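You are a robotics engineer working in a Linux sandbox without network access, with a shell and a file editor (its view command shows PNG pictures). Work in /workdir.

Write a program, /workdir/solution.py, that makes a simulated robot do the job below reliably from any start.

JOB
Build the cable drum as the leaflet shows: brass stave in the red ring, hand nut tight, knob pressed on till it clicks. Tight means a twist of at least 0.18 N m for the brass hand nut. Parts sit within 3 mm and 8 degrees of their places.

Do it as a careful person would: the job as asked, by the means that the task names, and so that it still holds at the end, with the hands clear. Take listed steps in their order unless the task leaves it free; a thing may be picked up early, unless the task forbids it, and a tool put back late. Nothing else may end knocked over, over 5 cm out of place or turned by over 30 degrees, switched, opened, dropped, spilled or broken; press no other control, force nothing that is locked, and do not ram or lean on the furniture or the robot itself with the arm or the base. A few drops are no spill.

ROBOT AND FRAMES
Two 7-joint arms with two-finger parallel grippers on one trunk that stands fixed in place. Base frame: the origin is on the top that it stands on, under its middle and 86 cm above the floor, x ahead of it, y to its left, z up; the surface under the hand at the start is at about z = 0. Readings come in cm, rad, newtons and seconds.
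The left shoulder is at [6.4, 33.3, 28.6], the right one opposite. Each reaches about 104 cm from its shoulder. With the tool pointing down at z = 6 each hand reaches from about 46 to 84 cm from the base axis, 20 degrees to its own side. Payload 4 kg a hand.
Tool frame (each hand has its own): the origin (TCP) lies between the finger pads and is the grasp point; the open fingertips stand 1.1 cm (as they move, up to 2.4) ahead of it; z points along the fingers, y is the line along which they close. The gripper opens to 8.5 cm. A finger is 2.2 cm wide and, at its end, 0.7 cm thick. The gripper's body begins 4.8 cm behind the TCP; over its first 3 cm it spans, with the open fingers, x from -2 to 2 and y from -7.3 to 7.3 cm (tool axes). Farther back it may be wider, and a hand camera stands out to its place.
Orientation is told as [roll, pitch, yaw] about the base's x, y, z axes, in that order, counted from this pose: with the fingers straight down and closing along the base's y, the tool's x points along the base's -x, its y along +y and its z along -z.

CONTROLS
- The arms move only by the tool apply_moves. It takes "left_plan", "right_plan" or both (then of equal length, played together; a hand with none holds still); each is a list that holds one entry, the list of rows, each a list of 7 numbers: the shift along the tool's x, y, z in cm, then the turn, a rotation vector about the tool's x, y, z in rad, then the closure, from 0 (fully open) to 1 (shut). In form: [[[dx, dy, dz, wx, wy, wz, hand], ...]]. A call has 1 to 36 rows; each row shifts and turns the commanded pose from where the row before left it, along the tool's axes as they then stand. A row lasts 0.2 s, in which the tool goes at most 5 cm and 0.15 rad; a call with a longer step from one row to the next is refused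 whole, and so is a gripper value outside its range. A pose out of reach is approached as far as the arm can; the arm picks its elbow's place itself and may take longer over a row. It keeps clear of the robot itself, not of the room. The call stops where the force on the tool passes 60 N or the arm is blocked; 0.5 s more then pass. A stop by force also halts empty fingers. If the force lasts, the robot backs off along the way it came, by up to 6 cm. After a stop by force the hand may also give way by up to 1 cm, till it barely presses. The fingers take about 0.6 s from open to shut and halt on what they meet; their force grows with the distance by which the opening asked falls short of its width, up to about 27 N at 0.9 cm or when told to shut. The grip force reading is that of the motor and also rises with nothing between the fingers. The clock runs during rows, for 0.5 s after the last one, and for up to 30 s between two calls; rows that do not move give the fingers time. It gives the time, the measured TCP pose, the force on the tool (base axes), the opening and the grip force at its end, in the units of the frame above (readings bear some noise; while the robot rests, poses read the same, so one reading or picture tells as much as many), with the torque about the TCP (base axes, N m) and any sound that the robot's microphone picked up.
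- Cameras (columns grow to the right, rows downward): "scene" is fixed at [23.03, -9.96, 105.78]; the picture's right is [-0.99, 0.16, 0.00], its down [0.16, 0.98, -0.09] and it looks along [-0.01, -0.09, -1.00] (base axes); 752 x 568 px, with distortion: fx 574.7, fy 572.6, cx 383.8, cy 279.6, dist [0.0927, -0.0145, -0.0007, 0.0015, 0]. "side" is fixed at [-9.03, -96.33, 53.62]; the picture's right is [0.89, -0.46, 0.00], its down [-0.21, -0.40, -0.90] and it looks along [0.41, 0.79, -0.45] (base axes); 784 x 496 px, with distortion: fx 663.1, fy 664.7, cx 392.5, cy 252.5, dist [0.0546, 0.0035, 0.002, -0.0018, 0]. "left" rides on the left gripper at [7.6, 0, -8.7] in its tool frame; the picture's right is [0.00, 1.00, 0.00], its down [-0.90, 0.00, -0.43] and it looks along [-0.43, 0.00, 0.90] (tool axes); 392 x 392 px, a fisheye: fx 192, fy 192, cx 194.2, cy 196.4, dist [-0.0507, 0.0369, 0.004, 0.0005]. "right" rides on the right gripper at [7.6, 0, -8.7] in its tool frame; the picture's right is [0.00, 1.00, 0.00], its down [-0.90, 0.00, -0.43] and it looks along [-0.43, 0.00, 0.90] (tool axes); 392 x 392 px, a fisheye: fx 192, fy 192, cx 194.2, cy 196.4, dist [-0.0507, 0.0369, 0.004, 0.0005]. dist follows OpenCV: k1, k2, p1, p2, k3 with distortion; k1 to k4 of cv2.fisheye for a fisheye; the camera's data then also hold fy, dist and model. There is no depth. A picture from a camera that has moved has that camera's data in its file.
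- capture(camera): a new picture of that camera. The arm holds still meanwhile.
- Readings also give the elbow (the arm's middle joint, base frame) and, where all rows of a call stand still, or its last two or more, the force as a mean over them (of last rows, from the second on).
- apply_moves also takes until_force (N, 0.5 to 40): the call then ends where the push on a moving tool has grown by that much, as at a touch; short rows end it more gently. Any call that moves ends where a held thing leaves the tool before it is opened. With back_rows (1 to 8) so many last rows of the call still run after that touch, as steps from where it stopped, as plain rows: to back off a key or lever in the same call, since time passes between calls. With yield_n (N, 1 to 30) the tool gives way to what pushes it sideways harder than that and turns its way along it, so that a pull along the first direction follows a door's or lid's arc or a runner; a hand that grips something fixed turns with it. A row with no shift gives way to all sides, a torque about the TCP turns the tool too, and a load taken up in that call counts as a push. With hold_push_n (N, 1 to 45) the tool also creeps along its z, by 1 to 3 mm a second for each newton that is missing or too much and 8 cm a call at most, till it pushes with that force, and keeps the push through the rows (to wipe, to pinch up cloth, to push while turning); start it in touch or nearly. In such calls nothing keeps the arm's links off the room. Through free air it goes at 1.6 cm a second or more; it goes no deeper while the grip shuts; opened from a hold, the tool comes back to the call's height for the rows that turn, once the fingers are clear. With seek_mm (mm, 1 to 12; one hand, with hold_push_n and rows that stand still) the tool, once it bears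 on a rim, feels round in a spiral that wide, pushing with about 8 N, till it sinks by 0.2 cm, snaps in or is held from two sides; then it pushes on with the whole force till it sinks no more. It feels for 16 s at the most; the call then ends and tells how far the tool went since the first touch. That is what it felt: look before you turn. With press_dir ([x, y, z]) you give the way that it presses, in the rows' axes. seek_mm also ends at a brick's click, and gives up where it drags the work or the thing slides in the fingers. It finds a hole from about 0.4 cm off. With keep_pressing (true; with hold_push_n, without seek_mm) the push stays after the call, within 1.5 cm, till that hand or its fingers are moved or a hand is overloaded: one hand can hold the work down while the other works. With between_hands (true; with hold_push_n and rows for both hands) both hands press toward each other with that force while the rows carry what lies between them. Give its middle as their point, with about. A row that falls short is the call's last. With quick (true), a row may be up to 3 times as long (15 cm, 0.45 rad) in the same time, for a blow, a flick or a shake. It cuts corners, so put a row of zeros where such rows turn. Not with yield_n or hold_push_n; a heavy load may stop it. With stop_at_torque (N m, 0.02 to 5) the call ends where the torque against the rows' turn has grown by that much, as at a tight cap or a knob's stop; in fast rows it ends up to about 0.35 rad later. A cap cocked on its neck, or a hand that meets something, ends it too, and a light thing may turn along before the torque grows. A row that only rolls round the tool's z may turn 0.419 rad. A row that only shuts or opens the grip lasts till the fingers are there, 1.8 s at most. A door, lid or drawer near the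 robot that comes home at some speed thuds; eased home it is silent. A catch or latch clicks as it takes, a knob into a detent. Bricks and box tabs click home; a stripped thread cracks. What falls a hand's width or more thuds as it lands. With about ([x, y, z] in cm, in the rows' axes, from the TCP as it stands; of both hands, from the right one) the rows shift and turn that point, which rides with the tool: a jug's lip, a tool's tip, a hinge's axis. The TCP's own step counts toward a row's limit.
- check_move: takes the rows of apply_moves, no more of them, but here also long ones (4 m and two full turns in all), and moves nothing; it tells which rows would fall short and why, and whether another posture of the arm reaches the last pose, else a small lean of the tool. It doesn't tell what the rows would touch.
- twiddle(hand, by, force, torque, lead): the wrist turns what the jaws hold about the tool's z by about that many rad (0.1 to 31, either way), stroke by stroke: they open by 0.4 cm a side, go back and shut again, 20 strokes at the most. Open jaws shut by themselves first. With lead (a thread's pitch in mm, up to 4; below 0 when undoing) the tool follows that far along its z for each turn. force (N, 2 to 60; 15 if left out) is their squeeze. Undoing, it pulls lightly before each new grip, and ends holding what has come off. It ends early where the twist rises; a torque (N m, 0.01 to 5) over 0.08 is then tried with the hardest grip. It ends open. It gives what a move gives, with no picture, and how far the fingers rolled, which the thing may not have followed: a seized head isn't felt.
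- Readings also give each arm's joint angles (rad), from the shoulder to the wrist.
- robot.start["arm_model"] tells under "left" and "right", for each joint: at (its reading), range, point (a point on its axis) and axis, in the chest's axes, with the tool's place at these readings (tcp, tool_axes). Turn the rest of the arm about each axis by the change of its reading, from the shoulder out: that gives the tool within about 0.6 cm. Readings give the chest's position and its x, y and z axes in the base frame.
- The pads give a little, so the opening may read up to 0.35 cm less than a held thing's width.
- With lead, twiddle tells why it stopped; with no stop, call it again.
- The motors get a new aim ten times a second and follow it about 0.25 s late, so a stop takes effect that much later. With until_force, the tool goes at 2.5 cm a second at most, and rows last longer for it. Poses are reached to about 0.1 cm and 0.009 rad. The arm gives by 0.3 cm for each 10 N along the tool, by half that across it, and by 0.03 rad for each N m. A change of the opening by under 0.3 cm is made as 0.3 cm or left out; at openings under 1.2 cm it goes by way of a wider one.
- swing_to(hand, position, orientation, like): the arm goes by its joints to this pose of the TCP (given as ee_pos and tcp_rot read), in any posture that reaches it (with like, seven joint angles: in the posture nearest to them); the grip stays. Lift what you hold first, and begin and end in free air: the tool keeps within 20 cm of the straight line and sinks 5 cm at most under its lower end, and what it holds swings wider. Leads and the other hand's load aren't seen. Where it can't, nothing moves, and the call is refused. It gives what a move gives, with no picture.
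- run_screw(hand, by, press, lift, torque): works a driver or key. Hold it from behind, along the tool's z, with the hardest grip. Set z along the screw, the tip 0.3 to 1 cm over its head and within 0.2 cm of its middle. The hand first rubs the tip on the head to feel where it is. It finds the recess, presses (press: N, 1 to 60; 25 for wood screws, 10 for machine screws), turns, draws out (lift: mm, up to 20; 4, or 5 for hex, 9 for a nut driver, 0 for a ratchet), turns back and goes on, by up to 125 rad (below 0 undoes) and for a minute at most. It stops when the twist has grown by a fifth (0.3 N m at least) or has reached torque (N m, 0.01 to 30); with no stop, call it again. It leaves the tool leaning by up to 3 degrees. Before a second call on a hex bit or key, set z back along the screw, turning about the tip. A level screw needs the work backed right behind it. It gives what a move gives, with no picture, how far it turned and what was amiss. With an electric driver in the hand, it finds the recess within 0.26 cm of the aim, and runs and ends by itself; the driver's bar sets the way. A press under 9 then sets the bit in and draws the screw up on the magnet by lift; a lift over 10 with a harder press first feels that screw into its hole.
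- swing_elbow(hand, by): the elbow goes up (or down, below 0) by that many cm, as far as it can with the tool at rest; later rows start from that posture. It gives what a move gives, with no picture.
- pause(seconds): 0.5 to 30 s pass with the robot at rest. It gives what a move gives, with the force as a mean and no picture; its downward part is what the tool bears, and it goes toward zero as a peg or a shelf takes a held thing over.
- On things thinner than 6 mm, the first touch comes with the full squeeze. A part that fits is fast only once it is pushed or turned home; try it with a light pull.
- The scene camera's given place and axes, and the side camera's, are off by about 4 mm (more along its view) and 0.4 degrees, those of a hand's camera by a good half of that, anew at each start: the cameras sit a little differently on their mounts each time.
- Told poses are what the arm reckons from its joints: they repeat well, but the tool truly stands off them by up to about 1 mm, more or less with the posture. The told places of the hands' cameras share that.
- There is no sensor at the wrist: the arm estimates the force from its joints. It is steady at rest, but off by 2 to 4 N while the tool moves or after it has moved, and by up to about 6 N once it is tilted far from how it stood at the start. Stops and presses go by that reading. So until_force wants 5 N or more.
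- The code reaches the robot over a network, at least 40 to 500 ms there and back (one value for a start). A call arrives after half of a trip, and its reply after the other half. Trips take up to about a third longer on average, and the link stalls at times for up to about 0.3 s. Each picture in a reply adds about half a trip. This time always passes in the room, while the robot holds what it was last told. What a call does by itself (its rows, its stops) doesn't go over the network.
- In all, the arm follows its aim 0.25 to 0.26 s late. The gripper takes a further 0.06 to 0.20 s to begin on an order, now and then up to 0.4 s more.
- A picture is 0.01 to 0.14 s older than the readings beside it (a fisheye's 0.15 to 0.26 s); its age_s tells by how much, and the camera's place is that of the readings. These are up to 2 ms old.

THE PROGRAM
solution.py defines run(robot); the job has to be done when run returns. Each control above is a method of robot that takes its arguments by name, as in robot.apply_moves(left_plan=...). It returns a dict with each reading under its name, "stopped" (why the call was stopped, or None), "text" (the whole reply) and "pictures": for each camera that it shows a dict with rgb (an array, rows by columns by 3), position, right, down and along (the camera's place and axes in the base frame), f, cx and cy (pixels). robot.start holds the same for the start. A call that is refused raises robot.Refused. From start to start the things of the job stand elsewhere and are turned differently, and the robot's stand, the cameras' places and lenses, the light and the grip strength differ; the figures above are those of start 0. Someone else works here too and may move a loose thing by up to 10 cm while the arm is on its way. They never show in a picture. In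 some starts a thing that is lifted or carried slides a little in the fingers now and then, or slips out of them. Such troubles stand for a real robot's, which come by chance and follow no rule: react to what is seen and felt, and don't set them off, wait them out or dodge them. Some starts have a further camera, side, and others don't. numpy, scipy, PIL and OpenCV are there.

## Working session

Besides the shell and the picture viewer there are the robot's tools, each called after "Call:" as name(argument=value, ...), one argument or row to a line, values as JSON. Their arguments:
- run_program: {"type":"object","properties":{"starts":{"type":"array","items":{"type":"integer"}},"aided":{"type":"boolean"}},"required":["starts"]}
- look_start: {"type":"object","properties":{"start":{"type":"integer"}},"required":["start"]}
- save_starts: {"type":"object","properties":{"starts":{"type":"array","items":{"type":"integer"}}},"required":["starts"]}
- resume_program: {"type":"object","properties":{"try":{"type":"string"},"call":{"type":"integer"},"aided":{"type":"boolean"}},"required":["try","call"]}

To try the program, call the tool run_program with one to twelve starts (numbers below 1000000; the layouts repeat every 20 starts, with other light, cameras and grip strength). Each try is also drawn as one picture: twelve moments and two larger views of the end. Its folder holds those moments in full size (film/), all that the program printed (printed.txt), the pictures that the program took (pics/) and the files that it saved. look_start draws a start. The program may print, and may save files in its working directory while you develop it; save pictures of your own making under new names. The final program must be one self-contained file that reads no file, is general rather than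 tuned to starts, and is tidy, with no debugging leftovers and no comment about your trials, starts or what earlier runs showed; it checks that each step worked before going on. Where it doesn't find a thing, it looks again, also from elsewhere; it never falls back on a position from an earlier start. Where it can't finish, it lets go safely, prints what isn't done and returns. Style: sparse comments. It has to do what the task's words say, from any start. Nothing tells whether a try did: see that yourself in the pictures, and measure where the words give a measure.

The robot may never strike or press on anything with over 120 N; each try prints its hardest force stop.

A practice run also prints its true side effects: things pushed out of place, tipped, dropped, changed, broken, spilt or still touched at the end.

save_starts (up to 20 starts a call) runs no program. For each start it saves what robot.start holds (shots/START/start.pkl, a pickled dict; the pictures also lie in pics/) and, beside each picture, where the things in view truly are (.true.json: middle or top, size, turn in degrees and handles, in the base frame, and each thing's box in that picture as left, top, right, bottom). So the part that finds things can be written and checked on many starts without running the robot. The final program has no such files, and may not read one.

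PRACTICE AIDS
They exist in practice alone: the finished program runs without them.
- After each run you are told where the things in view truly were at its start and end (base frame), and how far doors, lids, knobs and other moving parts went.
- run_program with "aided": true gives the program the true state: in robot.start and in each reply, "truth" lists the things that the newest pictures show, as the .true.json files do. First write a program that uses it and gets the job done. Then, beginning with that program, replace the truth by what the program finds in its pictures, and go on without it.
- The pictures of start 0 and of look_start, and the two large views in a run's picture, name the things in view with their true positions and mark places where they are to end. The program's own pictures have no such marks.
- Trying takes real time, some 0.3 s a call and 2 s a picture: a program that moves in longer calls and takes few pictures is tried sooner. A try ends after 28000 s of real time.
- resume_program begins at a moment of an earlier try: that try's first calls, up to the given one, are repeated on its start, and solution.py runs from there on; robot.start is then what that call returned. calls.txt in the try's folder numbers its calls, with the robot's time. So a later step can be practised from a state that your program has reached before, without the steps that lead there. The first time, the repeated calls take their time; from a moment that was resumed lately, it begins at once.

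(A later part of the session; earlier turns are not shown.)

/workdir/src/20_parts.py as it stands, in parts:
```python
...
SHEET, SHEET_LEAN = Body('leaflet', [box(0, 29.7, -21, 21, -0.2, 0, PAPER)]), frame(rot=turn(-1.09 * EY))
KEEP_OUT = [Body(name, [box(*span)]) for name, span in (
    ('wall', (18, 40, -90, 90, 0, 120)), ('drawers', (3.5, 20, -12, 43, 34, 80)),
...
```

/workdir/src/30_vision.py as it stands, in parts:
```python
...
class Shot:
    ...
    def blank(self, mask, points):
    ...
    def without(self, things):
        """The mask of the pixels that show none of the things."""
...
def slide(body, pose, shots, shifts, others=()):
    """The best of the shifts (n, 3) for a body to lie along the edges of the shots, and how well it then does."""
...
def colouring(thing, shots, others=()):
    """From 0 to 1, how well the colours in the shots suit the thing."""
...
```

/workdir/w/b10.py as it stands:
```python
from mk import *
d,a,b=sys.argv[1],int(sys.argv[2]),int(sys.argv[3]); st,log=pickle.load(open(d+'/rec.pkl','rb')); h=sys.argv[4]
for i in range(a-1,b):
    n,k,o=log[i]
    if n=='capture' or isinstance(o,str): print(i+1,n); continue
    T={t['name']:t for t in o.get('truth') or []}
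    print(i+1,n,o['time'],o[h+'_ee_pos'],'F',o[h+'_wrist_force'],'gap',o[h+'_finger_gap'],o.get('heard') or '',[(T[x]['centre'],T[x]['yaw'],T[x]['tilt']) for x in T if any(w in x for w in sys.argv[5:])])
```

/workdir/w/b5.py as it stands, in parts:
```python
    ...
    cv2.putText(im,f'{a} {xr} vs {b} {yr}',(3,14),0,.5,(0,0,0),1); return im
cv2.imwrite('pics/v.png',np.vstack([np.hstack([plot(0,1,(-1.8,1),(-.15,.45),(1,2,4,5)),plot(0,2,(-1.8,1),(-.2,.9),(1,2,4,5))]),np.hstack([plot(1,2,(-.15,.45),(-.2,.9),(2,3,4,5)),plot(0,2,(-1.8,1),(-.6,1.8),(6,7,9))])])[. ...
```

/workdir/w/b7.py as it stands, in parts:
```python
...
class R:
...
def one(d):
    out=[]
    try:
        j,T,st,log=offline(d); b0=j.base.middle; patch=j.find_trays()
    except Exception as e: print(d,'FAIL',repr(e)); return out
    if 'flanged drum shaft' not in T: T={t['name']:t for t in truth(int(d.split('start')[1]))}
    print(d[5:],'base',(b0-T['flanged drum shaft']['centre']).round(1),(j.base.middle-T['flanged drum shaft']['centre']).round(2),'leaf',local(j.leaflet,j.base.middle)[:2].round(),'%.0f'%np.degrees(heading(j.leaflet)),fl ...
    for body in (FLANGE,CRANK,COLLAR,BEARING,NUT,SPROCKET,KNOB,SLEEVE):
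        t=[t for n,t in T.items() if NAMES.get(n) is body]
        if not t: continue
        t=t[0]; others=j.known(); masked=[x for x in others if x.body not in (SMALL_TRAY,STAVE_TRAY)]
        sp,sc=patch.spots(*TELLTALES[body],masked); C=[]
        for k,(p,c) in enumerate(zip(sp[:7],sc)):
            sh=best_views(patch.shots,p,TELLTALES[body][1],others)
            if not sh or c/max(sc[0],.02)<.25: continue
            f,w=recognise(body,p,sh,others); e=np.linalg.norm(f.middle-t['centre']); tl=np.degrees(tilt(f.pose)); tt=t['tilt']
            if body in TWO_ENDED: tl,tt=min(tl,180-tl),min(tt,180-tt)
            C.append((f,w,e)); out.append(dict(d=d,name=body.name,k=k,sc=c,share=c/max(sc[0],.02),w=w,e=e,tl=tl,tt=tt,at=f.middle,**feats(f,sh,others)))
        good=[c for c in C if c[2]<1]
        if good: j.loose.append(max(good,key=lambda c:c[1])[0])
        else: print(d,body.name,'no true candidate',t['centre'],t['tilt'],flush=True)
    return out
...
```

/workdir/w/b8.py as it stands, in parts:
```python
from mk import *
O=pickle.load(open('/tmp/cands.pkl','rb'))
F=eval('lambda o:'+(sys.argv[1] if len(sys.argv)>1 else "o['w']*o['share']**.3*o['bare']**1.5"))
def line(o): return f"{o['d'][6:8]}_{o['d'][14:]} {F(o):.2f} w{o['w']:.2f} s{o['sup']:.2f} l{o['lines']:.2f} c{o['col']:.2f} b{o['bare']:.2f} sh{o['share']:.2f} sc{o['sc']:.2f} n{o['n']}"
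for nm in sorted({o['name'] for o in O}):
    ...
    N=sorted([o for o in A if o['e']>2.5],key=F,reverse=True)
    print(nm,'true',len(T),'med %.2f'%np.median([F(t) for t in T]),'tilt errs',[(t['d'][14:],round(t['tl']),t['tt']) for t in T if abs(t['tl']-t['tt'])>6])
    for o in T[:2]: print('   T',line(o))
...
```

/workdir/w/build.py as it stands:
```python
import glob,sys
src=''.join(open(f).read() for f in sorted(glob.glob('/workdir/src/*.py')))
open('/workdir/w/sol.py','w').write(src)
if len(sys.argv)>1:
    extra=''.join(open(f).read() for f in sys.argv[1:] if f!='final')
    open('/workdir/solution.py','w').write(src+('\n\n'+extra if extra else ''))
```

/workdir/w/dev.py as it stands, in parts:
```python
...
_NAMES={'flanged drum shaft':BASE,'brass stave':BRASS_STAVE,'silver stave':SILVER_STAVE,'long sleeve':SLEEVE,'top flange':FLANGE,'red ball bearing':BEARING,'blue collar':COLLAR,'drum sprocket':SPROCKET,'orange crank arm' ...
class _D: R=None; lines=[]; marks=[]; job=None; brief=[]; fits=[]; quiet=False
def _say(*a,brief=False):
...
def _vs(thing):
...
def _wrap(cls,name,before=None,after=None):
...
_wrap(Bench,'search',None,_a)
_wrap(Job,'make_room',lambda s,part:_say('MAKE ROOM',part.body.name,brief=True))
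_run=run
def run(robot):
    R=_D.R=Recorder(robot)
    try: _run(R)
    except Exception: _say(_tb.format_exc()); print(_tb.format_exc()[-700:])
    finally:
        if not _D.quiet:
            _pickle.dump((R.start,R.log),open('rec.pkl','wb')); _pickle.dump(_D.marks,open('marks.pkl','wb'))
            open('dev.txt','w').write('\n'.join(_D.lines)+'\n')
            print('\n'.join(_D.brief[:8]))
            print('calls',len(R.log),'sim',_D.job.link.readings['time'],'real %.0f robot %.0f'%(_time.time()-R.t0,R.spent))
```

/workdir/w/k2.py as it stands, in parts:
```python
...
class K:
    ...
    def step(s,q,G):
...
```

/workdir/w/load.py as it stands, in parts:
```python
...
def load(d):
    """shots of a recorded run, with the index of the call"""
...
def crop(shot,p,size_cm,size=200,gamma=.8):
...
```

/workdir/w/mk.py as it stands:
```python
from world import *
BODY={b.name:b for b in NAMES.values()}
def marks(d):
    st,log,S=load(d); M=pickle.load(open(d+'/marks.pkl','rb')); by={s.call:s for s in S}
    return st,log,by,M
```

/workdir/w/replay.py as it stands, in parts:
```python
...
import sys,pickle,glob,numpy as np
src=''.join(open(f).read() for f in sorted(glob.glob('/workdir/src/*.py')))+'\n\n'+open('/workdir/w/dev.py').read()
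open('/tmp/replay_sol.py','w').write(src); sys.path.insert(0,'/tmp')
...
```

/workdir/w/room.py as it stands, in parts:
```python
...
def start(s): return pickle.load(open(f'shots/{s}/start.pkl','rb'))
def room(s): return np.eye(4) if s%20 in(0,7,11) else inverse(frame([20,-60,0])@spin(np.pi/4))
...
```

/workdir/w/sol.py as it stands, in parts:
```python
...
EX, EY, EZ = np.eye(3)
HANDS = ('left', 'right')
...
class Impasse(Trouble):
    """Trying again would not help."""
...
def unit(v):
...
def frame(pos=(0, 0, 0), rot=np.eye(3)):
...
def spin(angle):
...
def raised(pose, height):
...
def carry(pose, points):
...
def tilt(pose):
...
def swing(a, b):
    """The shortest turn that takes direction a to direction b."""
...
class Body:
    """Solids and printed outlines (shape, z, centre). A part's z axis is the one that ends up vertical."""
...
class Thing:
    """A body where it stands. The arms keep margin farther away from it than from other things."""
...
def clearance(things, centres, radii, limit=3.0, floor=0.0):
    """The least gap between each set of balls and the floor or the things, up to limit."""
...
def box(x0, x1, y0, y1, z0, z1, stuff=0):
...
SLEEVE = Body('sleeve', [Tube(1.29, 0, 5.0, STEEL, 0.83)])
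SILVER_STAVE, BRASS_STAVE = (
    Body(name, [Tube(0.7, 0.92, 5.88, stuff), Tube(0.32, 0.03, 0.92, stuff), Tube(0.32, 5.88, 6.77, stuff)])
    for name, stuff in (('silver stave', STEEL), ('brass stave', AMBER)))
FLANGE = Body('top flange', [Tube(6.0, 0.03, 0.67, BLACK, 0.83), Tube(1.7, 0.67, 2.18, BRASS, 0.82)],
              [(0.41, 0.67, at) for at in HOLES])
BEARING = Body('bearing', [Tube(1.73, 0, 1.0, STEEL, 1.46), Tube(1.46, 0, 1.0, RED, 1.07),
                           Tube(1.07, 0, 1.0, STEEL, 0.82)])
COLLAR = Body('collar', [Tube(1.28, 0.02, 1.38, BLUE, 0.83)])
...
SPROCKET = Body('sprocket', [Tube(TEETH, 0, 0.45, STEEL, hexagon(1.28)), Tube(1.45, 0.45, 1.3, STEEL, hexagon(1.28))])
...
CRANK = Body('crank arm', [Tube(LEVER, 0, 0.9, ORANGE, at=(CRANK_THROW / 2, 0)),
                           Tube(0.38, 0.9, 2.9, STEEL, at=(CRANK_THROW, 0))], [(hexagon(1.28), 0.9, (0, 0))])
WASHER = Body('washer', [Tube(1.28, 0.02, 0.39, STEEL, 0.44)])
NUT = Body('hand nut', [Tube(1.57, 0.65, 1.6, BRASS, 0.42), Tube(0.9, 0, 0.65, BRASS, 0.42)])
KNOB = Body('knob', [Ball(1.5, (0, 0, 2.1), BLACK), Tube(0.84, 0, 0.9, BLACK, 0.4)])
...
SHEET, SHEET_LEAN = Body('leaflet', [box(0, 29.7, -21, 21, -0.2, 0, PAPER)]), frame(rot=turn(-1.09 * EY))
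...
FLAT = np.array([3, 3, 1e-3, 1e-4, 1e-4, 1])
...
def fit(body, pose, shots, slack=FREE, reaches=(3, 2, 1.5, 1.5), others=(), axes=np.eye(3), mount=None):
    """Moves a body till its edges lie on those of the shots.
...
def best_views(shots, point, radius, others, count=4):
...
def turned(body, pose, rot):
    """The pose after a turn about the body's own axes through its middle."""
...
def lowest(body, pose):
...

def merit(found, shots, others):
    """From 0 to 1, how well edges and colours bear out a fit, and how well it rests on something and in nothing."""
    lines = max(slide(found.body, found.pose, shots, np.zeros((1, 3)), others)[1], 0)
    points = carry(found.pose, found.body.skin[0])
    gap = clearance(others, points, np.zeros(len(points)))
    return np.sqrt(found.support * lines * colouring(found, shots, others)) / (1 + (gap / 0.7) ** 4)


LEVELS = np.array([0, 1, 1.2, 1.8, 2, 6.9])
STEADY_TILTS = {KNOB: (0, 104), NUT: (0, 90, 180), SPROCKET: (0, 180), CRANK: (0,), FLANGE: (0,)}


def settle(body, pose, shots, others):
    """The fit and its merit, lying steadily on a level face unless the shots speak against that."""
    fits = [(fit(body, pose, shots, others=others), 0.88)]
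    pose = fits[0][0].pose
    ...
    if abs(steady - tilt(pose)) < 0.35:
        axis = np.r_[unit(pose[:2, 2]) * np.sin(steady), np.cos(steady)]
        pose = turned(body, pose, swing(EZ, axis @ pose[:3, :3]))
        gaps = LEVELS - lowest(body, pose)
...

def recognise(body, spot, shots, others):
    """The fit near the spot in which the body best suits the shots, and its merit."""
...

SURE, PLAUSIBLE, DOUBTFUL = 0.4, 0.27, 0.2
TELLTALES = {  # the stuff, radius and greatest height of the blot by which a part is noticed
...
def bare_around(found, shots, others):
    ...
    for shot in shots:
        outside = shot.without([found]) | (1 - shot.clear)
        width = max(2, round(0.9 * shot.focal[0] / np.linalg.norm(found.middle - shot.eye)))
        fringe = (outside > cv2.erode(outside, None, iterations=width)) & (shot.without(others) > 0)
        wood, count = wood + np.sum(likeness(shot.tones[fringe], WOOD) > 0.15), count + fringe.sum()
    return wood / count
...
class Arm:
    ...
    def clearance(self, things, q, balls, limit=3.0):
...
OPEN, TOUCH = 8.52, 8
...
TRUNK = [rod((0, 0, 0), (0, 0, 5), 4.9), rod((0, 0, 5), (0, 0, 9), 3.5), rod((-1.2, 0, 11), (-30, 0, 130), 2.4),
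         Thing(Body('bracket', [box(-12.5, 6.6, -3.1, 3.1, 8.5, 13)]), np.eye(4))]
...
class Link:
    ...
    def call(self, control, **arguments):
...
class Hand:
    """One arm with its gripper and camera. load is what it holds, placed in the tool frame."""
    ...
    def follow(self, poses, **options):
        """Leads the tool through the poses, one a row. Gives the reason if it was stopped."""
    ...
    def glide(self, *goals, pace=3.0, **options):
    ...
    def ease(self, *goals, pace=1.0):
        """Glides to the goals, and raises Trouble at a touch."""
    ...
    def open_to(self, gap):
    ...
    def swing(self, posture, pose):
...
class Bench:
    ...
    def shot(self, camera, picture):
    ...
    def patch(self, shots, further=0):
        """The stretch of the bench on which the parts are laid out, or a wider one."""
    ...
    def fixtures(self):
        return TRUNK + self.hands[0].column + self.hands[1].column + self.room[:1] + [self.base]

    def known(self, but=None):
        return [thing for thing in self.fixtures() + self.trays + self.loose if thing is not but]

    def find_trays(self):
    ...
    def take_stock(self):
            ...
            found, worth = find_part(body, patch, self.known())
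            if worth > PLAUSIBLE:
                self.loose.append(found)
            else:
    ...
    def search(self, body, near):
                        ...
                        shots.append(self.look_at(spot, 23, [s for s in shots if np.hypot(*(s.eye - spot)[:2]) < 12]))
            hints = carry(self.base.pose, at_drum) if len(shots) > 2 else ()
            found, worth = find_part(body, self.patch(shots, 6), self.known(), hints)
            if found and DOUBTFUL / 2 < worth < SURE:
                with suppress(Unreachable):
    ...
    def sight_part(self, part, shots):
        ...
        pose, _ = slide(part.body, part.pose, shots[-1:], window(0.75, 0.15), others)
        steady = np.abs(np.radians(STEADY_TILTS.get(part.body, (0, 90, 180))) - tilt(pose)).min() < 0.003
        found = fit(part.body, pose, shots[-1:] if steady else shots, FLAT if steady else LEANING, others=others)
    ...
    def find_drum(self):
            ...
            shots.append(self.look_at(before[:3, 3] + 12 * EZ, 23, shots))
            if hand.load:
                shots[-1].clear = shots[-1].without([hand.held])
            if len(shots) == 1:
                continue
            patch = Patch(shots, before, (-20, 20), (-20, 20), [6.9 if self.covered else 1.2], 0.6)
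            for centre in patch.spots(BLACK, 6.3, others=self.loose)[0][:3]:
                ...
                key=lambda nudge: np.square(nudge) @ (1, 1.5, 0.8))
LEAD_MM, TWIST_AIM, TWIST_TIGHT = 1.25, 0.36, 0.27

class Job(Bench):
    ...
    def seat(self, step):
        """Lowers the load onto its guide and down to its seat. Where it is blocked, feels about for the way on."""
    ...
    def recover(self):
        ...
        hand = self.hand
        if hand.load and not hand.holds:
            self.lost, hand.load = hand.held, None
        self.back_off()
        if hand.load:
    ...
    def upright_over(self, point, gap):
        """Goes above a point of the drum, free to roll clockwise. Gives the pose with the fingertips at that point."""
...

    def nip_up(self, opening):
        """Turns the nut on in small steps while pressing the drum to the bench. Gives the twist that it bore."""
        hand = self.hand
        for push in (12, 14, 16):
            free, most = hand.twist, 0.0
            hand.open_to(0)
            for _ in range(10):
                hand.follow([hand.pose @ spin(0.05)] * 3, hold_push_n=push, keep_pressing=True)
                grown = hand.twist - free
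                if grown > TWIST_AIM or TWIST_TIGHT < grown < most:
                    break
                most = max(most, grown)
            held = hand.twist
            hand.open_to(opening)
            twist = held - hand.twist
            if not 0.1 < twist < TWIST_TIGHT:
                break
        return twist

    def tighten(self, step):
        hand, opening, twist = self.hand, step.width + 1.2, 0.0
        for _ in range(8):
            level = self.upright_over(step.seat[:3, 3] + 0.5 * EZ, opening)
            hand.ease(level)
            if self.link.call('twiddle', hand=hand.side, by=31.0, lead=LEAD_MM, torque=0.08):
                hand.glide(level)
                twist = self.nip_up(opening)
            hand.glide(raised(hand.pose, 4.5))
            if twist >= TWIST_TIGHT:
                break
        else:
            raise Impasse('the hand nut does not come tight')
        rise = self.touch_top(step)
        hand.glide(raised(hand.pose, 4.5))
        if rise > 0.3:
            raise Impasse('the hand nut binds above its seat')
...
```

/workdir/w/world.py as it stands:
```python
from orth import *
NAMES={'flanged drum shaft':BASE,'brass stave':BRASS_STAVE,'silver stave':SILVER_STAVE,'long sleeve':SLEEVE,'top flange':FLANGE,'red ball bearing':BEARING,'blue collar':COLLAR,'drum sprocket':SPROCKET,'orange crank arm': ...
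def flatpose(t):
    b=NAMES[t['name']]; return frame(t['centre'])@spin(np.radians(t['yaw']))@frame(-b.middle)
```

```bash
cd /workdir && cat > w/ed.py <<'E'
def sub(f,a,b,c=1):
    f=__import__('glob').glob(f'/workdir/src/{f}*')[0] if f[0].isdigit() else f
    s=open(f).read(); assert a in s,(f,a); open(f,'w').write(s.replace(a,b,c))
def cut(f,a,b,new):
    f=__import__('glob').glob(f'/workdir/src/{f}*')[0] if f[0].isdigit() else f
    s=open(f).read(); i=s.index(a); j=s.index(b,i) if b else len(s); open(f,'w').write(s[:i]+new+s[j:])
E
PYTHONPATH=w python3 - <<'E'
from ed import *
cut('40','def merit(','LEVELS =','''def merit(found, shots, others):
    """From 0 to 1, how well edges and colours bear out a fit, and how well it rests on something and in nothing."""
    lines = max(slide(found.body, found.pose, shots, np.zeros((1, 3)), others)[1], 0)
    points, normals, _ = found.body.skin
    gaps = clearance(others, carry(found.pose, points - 0.15 * normals)[:, None], 0.0)
    resting = np.mean(gaps > 0) ** 2 / (1 + ((gaps.min() - 0.15) / 0.8) ** 4)
    return np.sqrt(found.support * lines * colouring(found, shots, others)) * resting


''')
cut('40','def settle(','def recognise','''def steady_tilt(body, pose):
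    """The nearest tilt at which the body can lie on a level face."""
    return min(np.radians(STEADY_TILTS.get(body, (0, 90, 180))), key=lambda angle: abs(angle - tilt(pose)))


def settle(body, pose, shots, others):
    """The fit and its merit, lying steadily on a level face unless the shots speak against that."""
    fits = [(fit(body, pose, shots, others=others), 0.88)]
    pose = fits[0][0].pose
    steady = steady_tilt(body, pose)
    if abs(steady - tilt(pose)) < (0.8 if body is KNOB else 0.35):
        axis = np.r_[unit(pose[:2, 2]) * np.sin(steady), np.cos(steady)]
        pose = pose @ frame(body.centre, swing(EZ, axis @ pose[:3, :3])) @ frame(-body.centre)
        gaps = LEVELS - lowest(body, pose)
        fits += [(fit(body, raised(pose, gap), shots, FLAT, others=others), 1.0) for gap in sorted(gaps, key=abs)[:2]]
    return max(((found, weight * merit(found, shots, others)) for found, weight in fits), key=lambda pair: pair[1])


''')
sub('40','pose = pose @ frame(body.centre, swing(EZ, axis @ pose[:3, :3])) @ frame(-body.centre)','pose = turned(body, pose, swing(EZ, axis @ pose[:3, :3]))')
cut('40','''        outside = shot.without([found])''','''        wood, count = wood +''','''        outside = np.ones_like(shot.clear)
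        shot.blank(outside, carry(found.pose, found.body.hull))
        width = 1 + max(2, round(0.9 * shot.focal[0] / np.linalg.norm(found.middle - shot.eye)))
        fringe = (cv2.erode(outside, None) > cv2.erode(outside, None, iterations=width)) & (shot.without(others) > 0)
''')
sub('70','steady = np.abs(np.radians(STEADY_TILTS.get(part.body, (0, 90, 180))) - tilt(pose)).min() < 0.003','steady = abs(steady_tilt(part.body, pose) - tilt(pose)) < 0.003')
sub('w/b7.py','for body in (FLANGE,CRANK,COLLAR,BEARING,NUT,SPROCKET,KNOB,SLEEVE):','for body in (FLANGE,CRANK,COLLAR,BEARING,NUT,SPROCKET,KNOB,SLEEVE,SILVER_STAVE,WASHER):')
sub('w/b7.py',"t=t[0]; others","t=t[0] if body not in(SILVER_STAVE,WASHER) else dict(centre=(0,0,99),tilt=0); others")
sub('w/b7.py',"else: print(d,body.name","elif t['centre'][2]<50: print(d,body.name")
sub('w/b8.py',"np.median([F(t) for t in T])","np.median([F(t) for t in T] or [0])")
sub('w/b8.py',"n{o['n']}","n{o['n']} {o['at'].round(1)}")
E
python3 w/build.py; export OMP_NUM_THREADS=1; time timeout 570 python3 w/b7.py 010 012 && python3 w/b8.py
```

```text
bearing true 24 med 0.38 tilt errs []
   T 12_17 0.26 w0.31 s0.58 l0.53 c0.31 b0.88 sh1.00 sc0.08 n1019 [10.1 -2.1  0.5]
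   T 12_15 0.28 w0.28 s0.51 l0.45 c0.45 b1.00 sh1.00 sc0.05 n997 [21.6 -1.2  1.4]
   F 12_7 0.10 w0.15 s0.33 l0.38 c0.23 b0.98 sh0.30 sc0.01 n865 [29.9 -8.2  1.6]
   F 10_7 0.09 w0.13 s0.39 l0.27 c0.22 b0.98 sh0.31 sc0.01 n781 [30.9 -6.2  2.1]
collar true 24 med 0.51 tilt errs []
   T 10_1 0.38 w0.39 s0.69 l0.65 c0.45 b0.98 sh1.00 sc0.18 n340 [14.2 -2.1  1.2]
   T 12_15 0.39 w0.41 s0.68 l0.66 c0.37 b0.96 sh1.00 sc0.17 n307 [ 9.7 10.2  1.3]
   F 10_3 0.02 w0.10 s0.37 l0.36 c0.08 b0.47 sh0.30 sc0.05 n374 [22.9  8.5  1.7]
   F 12_3 0.02 w0.10 s0.32 l0.36 c0.08 b0.48 sh0.29 sc0.05 n373 [22.9  8.5  1.7]
crank arm true 24 med 0.46 tilt errs []
   T 10_5 0.39 w0.40 s0.72 l0.68 c0.43 b0.98 sh1.00 sc0.25 n753 [28.  -2.   2.8]
   T 12_14 0.40 w0.41 s0.55 l0.62 c0.50 b0.98 sh1.00 sc0.23 n727 [34.6  1.3  3.2]
hand nut true 24 med 0.46 tilt errs []
   T 12_14 0.30 w0.31 s0.50 l0.36 c0.67 b0.99 sh1.00 sc0.35 n348 [25.4 -5.3  1.1]
   T 10_2 0.34 w0.44 s0.57 l0.48 c0.70 b0.85 sh1.00 sc0.32 n372 [12.9 -0.1  0.8]
   F 10_8 0.04 w0.09 s0.32 l0.28 c0.11 b0.69 sh0.42 sc0.14 n401 [ 8.2 -0.2  1.4]
   F 12_18 0.03 w0.07 s0.27 l0.21 c0.12 b0.73 sh0.38 sc0.12 n302 [8.1 0.5 1.6]
knob true 24 med 0.42 tilt errs []
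   T 10_7 0.24 w0.39 s0.58 l0.49 c0.52 b0.72 sh1.00 sc0.24 n249 [ 26.5 -25.6   1.6]
   T 12_7 0.24 w0.38 s0.58 l0.49 c0.51 b0.73 sh1.00 sc0.24 n249 [ 26.5 -25.6   1.6]
   F 12_13 0.09 w0.18 s0.43 l0.32 c0.22 b0.74 sh0.53 sc0.13 n234 [28.6 24.1  1.6]
   F 10_2 0.07 w0.12 s0.39 l0.27 c0.14 b0.83 sh0.38 sc0.10 n241 [23.6 27.5  1.6]
silver stave true 0 med 0.00 tilt errs []
   F 10_2 0.21 w0.22 s0.42 l0.34 c0.46 b0.99 sh0.92 sc0.17 n184 [52.1  8.1  2. ]
   F 12_13 0.21 w0.23 s0.46 l0.22 c0.50 b0.94 sh1.00 sc0.21 n359 [45.6  4.4  0.7]
sleeve true 24 med 0.47 tilt errs []
   T 10_1 0.33 w0.36 s0.45 l0.40 c0.72 b0.94 sh1.00 sc0.33 n437 [28.4 16.4  1.3]
   T 12_18 0.37 w0.42 s0.56 l0.45 c0.69 b0.92 sh1.00 sc0.32 n419 [26.2 23.7  1.3]
   F 12_13 0.17 w0.22 s0.39 l0.25 c0.49 b0.94 sh0.58 sc0.19 n399 [45.8  4.2  1.3]
   F 10_10 0.13 w0.16 s0.52 l0.41 c0.21 b0.96 sh0.51 sc0.15 n106 [67.9 23.7  2.6]
sprocket true 24 med 0.42 tilt errs []
   T 12_14 0.32 w0.32 s0.49 l0.41 c0.50 b1.00 sh1.00 sc0.25 n1004 [26.3 11.5  1.6]
   T 12_16 0.35 w0.35 s0.54 l0.39 c0.59 b0.98 sh1.00 sc0.28 n995 [25.2 12.3  1.7]
   F 10_2 0.15 w0.16 s0.34 l0.24 c0.45 b0.93 sh0.95 sc0.27 n829 [23.1 25.7  2.2]
   F 10_3 0.14 w0.15 s0.32 l0.24 c0.38 b0.96 sh1.00 sc0.26 n847 [17.4 22.7  2.1]
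top flange true 24 med 0.60 tilt errs []
   T 12_16 0.49 w0.49 s0.71 l0.68 c0.65 b1.00 sh1.00 sc0.24 n809 [61.3 28.2  1.8]
   T 10_1 0.50 w0.50 s0.59 l0.64 c0.66 b1.00 sh1.00 sc0.26 n861 [53.4 22.4  2.1]
   F 10_7 0.04 w0.06 s0.25 l0.18 c0.10 b0.99 sh0.36 sc0.10 n581 [ 23.1 -24.8   1.4]
   F 12_7 0.04 w0.06 s0.24 l0.18 c0.10 b1.00 sh0.36 sc0.10 n577 [ 23.2 -24.7   1.6]
washer true 0 med 0.00 tilt errs []
   F 10_5 0.29 w0.38 s0.66 l0.51 c0.42 b0.84 sh1.00 sc0.07 n70 [53.6  8.9  2.5]
   F 12_19 0.24 w0.36 s0.66 l0.49 c0.40 b0.76 sh1.00 sc0.11 n63 [49.2  7.8  2.5]
real	6m30.063s
user	11m33.100s
sys	0m7.748s
```

```bash
cd /workdir && cat > w/b11.py <<'E'
from mk import *
O=pickle.load(open('/tmp/cands.pkl','rb')); F=lambda o:o['w']*o['share']**.3*o['bare']**1.5
ims=[]
for nm in ('silver stave','washer','sleeve'):
    N=sorted([o for o in O if o['name']==nm and o['e']>2.5],key=F,reverse=True)[:7]; row=[]
    for o in N:
        st,log,S=load(o['d']); S=[x for x in S if x.cam in HANDS][:9]; sh=best_views(S,o['at'],1.2,[])[0]
        im=np.ascontiguousarray(crop(sh,o['at'],9,180)); cv2.putText(im,f"{F(o):.2f} v{o['views']} t{o['tl']:.0f} n{o['n']}",(3,14),0,.5,(255,255,0),1); row.append(im)
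    ims.append(np.hstack(row))
cv2.imwrite('pics/v.png',np.vstack(ims)[...,::-1])
E
python3 w/b11.py
```

```text
Traceback (most recent call last):
  File "/workdir/w/b11.py", line 7, in <module>
    st,log,S=load(o['d']); S=[x for x in S if x.cam in HANDS][:9]; sh=best_views(S,o['at'],1.2,[])[0]
                                                                      ~~~~~~~~~~~~~~~~~~~~~~~~~~~~^^^
IndexError: list index out of range
```

View /workdir/pics/v.png

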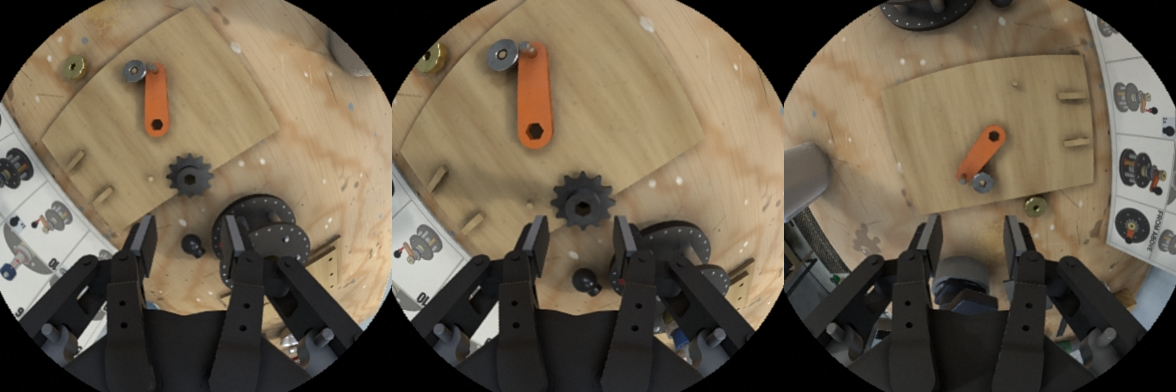

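```bash
cd /workdir && sed -i "s/sh=best_views(S,o\['at'\],1.2,\[\])\[0\]/sh=min([x for x in S if x.shows(o['at'][None])[0]] or S,key=lambda x:np.linalg.norm(x.eye-o['at']))/" w/b11.py && python3 w/b11.py
```

```text
(no output)
```

View /workdir/pics/v.png

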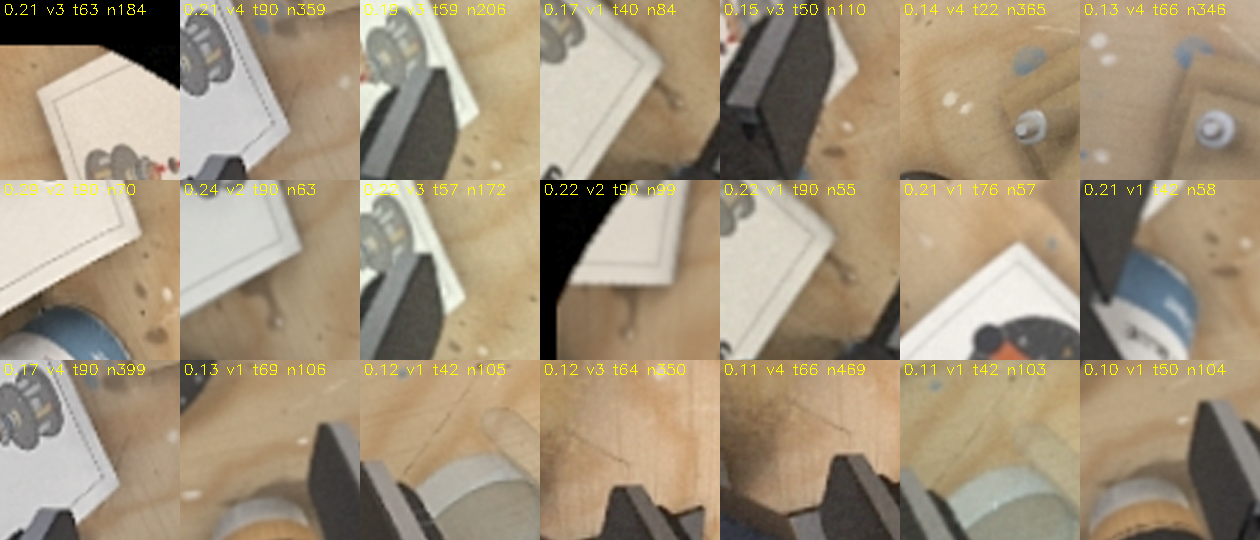

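```bash
cd /workdir && PYTHONPATH=w python3 - <<'E'
from ed import *
sub('40','((gaps.min() - 0.15) / 0.8) ** 4','(max(gaps.min() - 0.15, 0) / 0.7) ** 4')
sub('40','''    fits = [(fit(body, pose, shots, others=others), 0.88)]
    pose = fits[0][0].pose
    steady = steady_tilt(body, pose)
''','''    free = fit(body, pose, shots, others=others)
    pose, steady = free.pose, steady_tilt(body, free.pose)
    fits = [(free, 0.6 if body.height > 4 and np.sin(tilt(pose)) < 0.34 else 0.88)]
''')
sub('40','SURE, PLAUSIBLE, DOUBTFUL = 0.4, 0.27, 0.2','SURE, PLAUSIBLE, DOUBTFUL = 0.36, 0.22, 0.14')
sub('20',"KEEP_OUT =","SHEET_MASK = Body('leaflet', [box(-0.8, 31, -23, 23, -1, 0.3)])\nKEEP_OUT =")
sub('70','''        return TRUNK + self.hands[0].column + self.hands[1].column + self.room[:1] + [self.base]

    def known(self, but=None):
        return [thing for thing in self.fixtures() + self.trays + self.loose if thing is not but]
''','''        return TRUNK + self.hands[0].column + self.hands[1].column + [Thing(SHEET_MASK, self.leaflet @ SHEET_LEAN), self.base]

    def known(self, but=None):
        return [thing for thing in self.fixtures() + self.trays + self.loose if thing is not but]
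''')
sub('70','''            hints = carry(self.base.pose, at_drum) if len(shots) > 2 else ()
''','''            hints = [near, *carry(self.base.pose, at_drum)] if len(shots) > 2 else [near]
''')
sub('70','if found and DOUBTFUL / 2 < worth < SURE:','if found and 0.1 < worth < SURE:')
sub('70','            if worth > PLAUSIBLE:\n                self.loose.append(found)','            if worth > SURE - 0.06:\n                self.loose.append(found)')
sub('90','''        if hand.load and not hand.holds:
            self.lost, hand.load = hand.held, None
''','''        if hand.load:
            self.link.call('pause', seconds=1.0)
        if hand.load and not hand.holds:
            self.lost, hand.load = hand.held, None
''')
cut('90','    def nip_up','        rise = self.touch_top','''    def nip_up(self, opening):
        """Turns the nut on in small steps while pressing the drum to the bench. Gives the twist that it bore twice."""
        hand, twists = self.hand, []
        for push in (12, 12, 14, 16):
            free, most = hand.twist, 0.0
            hand.open_to(0)
            for _ in range(10):
                hand.follow([hand.pose @ spin(0.05)] * 3, hold_push_n=push, keep_pressing=True)
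                grown = hand.twist - free
                if grown > TWIST_AIM or TWIST_TIGHT < grown < most:
                    break
                most = max(most, grown)
            held = hand.twist
            hand.open_to(opening)
            twists.append(held - hand.twist)
            if len(twists) > 1 and (min(twists[-2:]) >= TWIST_TIGHT or max(twists) < TWIST_LOOSE):
                break
        return min(twists[-2:])

    def tighten(self, step):
        """Runs the nut down its thread and nips it up."""
        hand, opening, down, twist = self.hand, step.width + 1.2, False, 0.0
        for _ in range(12):
            hand.ease(self.upright_over(step.seat[:3, 3] + 0.5 * EZ, opening))
            if down:
                twist = self.nip_up(opening)
                down = twist > TWIST_LOOSE
            else:
                down = self.link.call('twiddle', hand=hand.side, by=31.0, lead=LEAD_MM, torque=0.08)
            hand.glide(raised(hand.pose, 4.5))
            if twist >= TWIST_TIGHT:
                break
        else:
            raise Impasse('the hand nut does not come tight')
''')
sub('90','LEAD_MM, TWIST_AIM, TWIST_TIGHT = 1.25, 0.36, 0.27','LEAD_MM, TWIST_AIM, TWIST_TIGHT, TWIST_LOOSE = 1.25, 0.36, 0.27, 0.12')
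E
python3 w/build.py; grep -h "left the tool" runs/01[02]_start*/dev.txt | grep TROUBLE | cut -c1-110; python3 - <<'E'
import sys; sys.path.insert(0,'w')
from mk import *
for d in sorted(glob.glob('runs/01[02]_start*')):
    st,log=pickle.load(open(d+'/rec.pkl','rb')); last=None; prev=None
    for i,(n,k,o) in enumerate(log):
        if n=='capture' or isinstance(o,str): continue
        h=k.get('hand') or ('left' if 'left_plan' in k else 'right')
        if n=='apply_moves' and k[h+'_plan'][0][0][6]==1 and prev!=1: last=(o['time'],np.array(o[h+'_ee_pos']),o[h+'_finger_gap'])
        if n=='apply_moves': prev=k[h+'_plan'][0][0][6]
        if o['stopped'] and 'left the tool' in o['stopped']: print(d[5:],i+1,n,'dt %.1f'%(o['time']-last[0]),'moved',(o[h+'_ee_pos']-last[1]).round(1),'gap',last[2],o[h+'_finger_gap'])
E
```

```text
[45] TROUBLE the arm was stopped on its way: stopped in row 6 (left hand): the held thing left the tool; the c
[567] TROUBLE the arm was stopped on its way: stopped (left hand): the held thing left the tool; the commanded
[573] TROUBLE the arm was stopped on its way: stopped (left hand): the held thing left the tool; the commanded
[354] TROUBLE the hand was stopped on its way up: stopped in row 7 (right hand): the held thing left the tool;
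[235] TROUBLE the hand was stopped on its way up: stopped in row 6 (left hand): the held thing left the tool; 
[401] TROUBLE the hand was stopped on its way up: stopped in row 6 (left hand): the held thing left the tool; 
[249] TROUBLE the hand was stopped on its way up: stopped in row 6 (left hand): the held thing left the tool; 
[89] TROUBLE the hand was stopped on its way up: stopped in row 5 (left hand): the held thing left the tool; t
[251] TROUBLE the hand was stopped on its way up: stopped in row 4 (left hand): the held thing left the tool; 
010_start2 45 apply_moves dt 10.0 moved [10.6  5.6 19.9] gap 2.56 0.0
010_start5 567 swing_to dt 4.9 moved [  7.9 -16.6  15.5] gap 2.6 0.0
010_start7 354 apply_moves dt 2.2 moved [-0.8 -0.7  9.6] gap 2.3 0.0
012_start10 235 apply_moves dt 1.9 moved [0.  0.  7.8] gap 3.4 0.0
012_start10 401 apply_moves dt 2.0 moved [-0.   0.1  7.2] gap 3.08 0.0
012_start12 249 apply_moves dt 1.6 moved [ 0.7 -1.2  6.5] gap 3.4 0.0
012_start16 89 apply_moves dt 1.6 moved [0. 0. 6.] gap 1.41 0.0
012_start3 251 apply_moves dt 1.4 moved [-1.2 -0.4  4.9] gap 3.48 2.37
```

```bash
cd /workdir && cat > w/drop.py <<'E'

# practice only: drops parts on purpose, and goes on after an impasse
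class _X: rng=None; rows=None; tried=set(); p=0.5
def _drop(s):
    _X.rows=None; h=s.held; _say('DROP',h.body.name,h.middle,brief=True)
    _follow(s,[s.pose]); s.closure=float(np.clip(1-(s.gap+1.2)/OPEN,0,1)); _follow(s,[s.pose]*2); s.closure=1.0; _follow(s,[s.pose])
    return 'injected slip'
_follow,_swing=Hand.follow,Hand.swing
def _f(s,poses,**k):
    if _X.rows is not None and s.load:
        if k: _X.rows=None
        elif len(poses)>=_X.rows: return _follow(s,poses[:_X.rows]) or _drop(s)
        else: _X.rows-=len(poses)
    return _follow(s,poses,**k)
def _s(s,*a):
    r=_swing(s,*a)
    if _X.rows is not None and s.load:
        _X.rows-=8
        if _X.rows<=0: return r or _drop(s)
    return r
Hand.follow,Hand.swing=_f,_s
def _b(s,part,plan):
    _X.rows=None
    if _D.step not in _X.tried and _X.rng.random()<_X.p: _X.rows=int(_X.rng.integers(2,8) if _X.rng.random()<.55 else _X.rng.integers(8,22))
    _X.tried.add(_D.step)
_wrap(Job,'take',_b)
_install=Job.install
def _i(s,step):
    _X.rng=_X.rng or np.random.default_rng(int(s.link.robot.start['pictures']['scene']['rgb'].sum()))
    try: _install(s,step)
    except Impasse as e:
        _D.fails.append(f'[{len(_D.R.log)}] IMPASSE {e}')
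        if step.body in (NUT,KNOB) or s.hand.load or 'drum' in str(e): raise
        s.lost=None
Job.install=_i
Job.tighten=Job.press_on=lambda s,step:None
E
python3 - <<'E'
import sys; sys.path.insert(0,'/workdir/w')
from ed import *
sub('/workdir/w/dev.py','brief=[];','brief=[]; fails=[];')
sub('/workdir/w/dev.py',"print('\\n'.join(_D.brief[:8]))","print('\\n'.join(_D.fails or ([] if 'Hand.follow,' in open(__file__).read() else [])))\n            print(len(_D.brief),'notes;',' '.join(x.split('] ')[1][:24] for x in _D.brief if x.split('] ')[1][:3] in('NIP','TOP')))")
sub('/workdir/w/dev.py',"print('\\n'.join(_D.fails or ([] if 'Hand.follow,' in open(__file__).read() else [])))","_D.fails and print('\\n'.join(_D.fails))")
sub('/workdir/w/dev.py',"_wrap(Job,'make_room'","""_fp=find_part
def find_part(body,patch,others,hints=()):
    f,w=_fp(body,patch,others,hints); _say(' find',body.name,'%.2f'%w,f and f.middle,f and _vs(f),len(patch.shots)); return f,w
_wrap(Job,'make_room'""")
E
python3 w/build.py w/dev.py w/drop.py && python3 -c "
import sys; sys.path.insert(0,'.'); import solution; print('ok')"; export OMP_NUM_THREADS=1; python3 w/replay.py runs/012_start7 34 | tail -12 | cut -c1-140;  python3 w/replay.py runs/012_start16 104 | tail -5 | cut -c1-140
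```

```text
ok
end at 34: asked capture
[32]  find top flange 0.62 [40.15  3.46  2.08] | err [-0.05  0.06 -0.02] tilt 0.0/0 dyaw 0.0 9
[32]  find crank arm 0.42 [ 40.54 -42.43   2.91] | err [0.04 0.07 0.01] tilt 9.3/7 dyaw -0.4 9
[32]  find collar 0.40 [ 34.75 -48.05   1.25] | err [0.05 0.05 0.05] tilt 24.2/24 9
[32]  find bearing 0.39 [ 19.55 -46.43   1.5 ] | err [ 0.05 -0.03 -0.  ] tilt 0.0/0 9
[32]  find hand nut 0.37 [ 26.42 -50.24   0.8 ] | err [ 0.02  0.06 -0.  ] tilt 0.0/0 9
[32]  find sprocket 0.42 [ 22.67 -37.88   1.65] | err [ 0.07  0.02 -0.05] tilt 0.0/0 dyaw 0.3 9
[32]  find knob 0.24 [ 26.49 -25.63   1.55] | err [-0.01  0.07  0.05] tilt 104.0/104 9
[32]  find sleeve 0.28 [ 23.42 -26.54   1.29] | err [ 0.02 -0.04 -0.01] tilt 90.0/90 9
[78] TAKE silver stave [46.38 38.23  4.5 ] tilt 0 cost 1.3 lean 0 w 1.4/3.2 left t 157.1
[82]  part d [-0.01 -0.02 -0.  ] merit 0.32 sup 0.50 | err [ 0.07  0.11 -0.  ] tilt 0.0/0
[85]  part d [-0.01  0.   -0.  ] merit 0.33 sup 0.50 | err [ 0.05  0.12 -0.  ] tilt 0.0/0
[89] stopped stopped in row 5 (left hand): the held thing left the tool; the commanded pose is now the measured o
[89] TROUBLE the hand was stopped on its way up: stopped in row 5 (left hand): the held thing left the tool; the commanded pose is now the m
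```

```bash
cd /workdir && PYTHONPATH=w python3 - <<'E'
from ed import *
sub('70','            if worth > SURE - 0.06:\n','            if worth > PLAUSIBLE:\n')
E
python3 w/build.py w/dev.py w/drop.py && python3 -c "
import sys; sys.path.insert(0,'.'); import solution; print('ok')"
```

```text
ok
```

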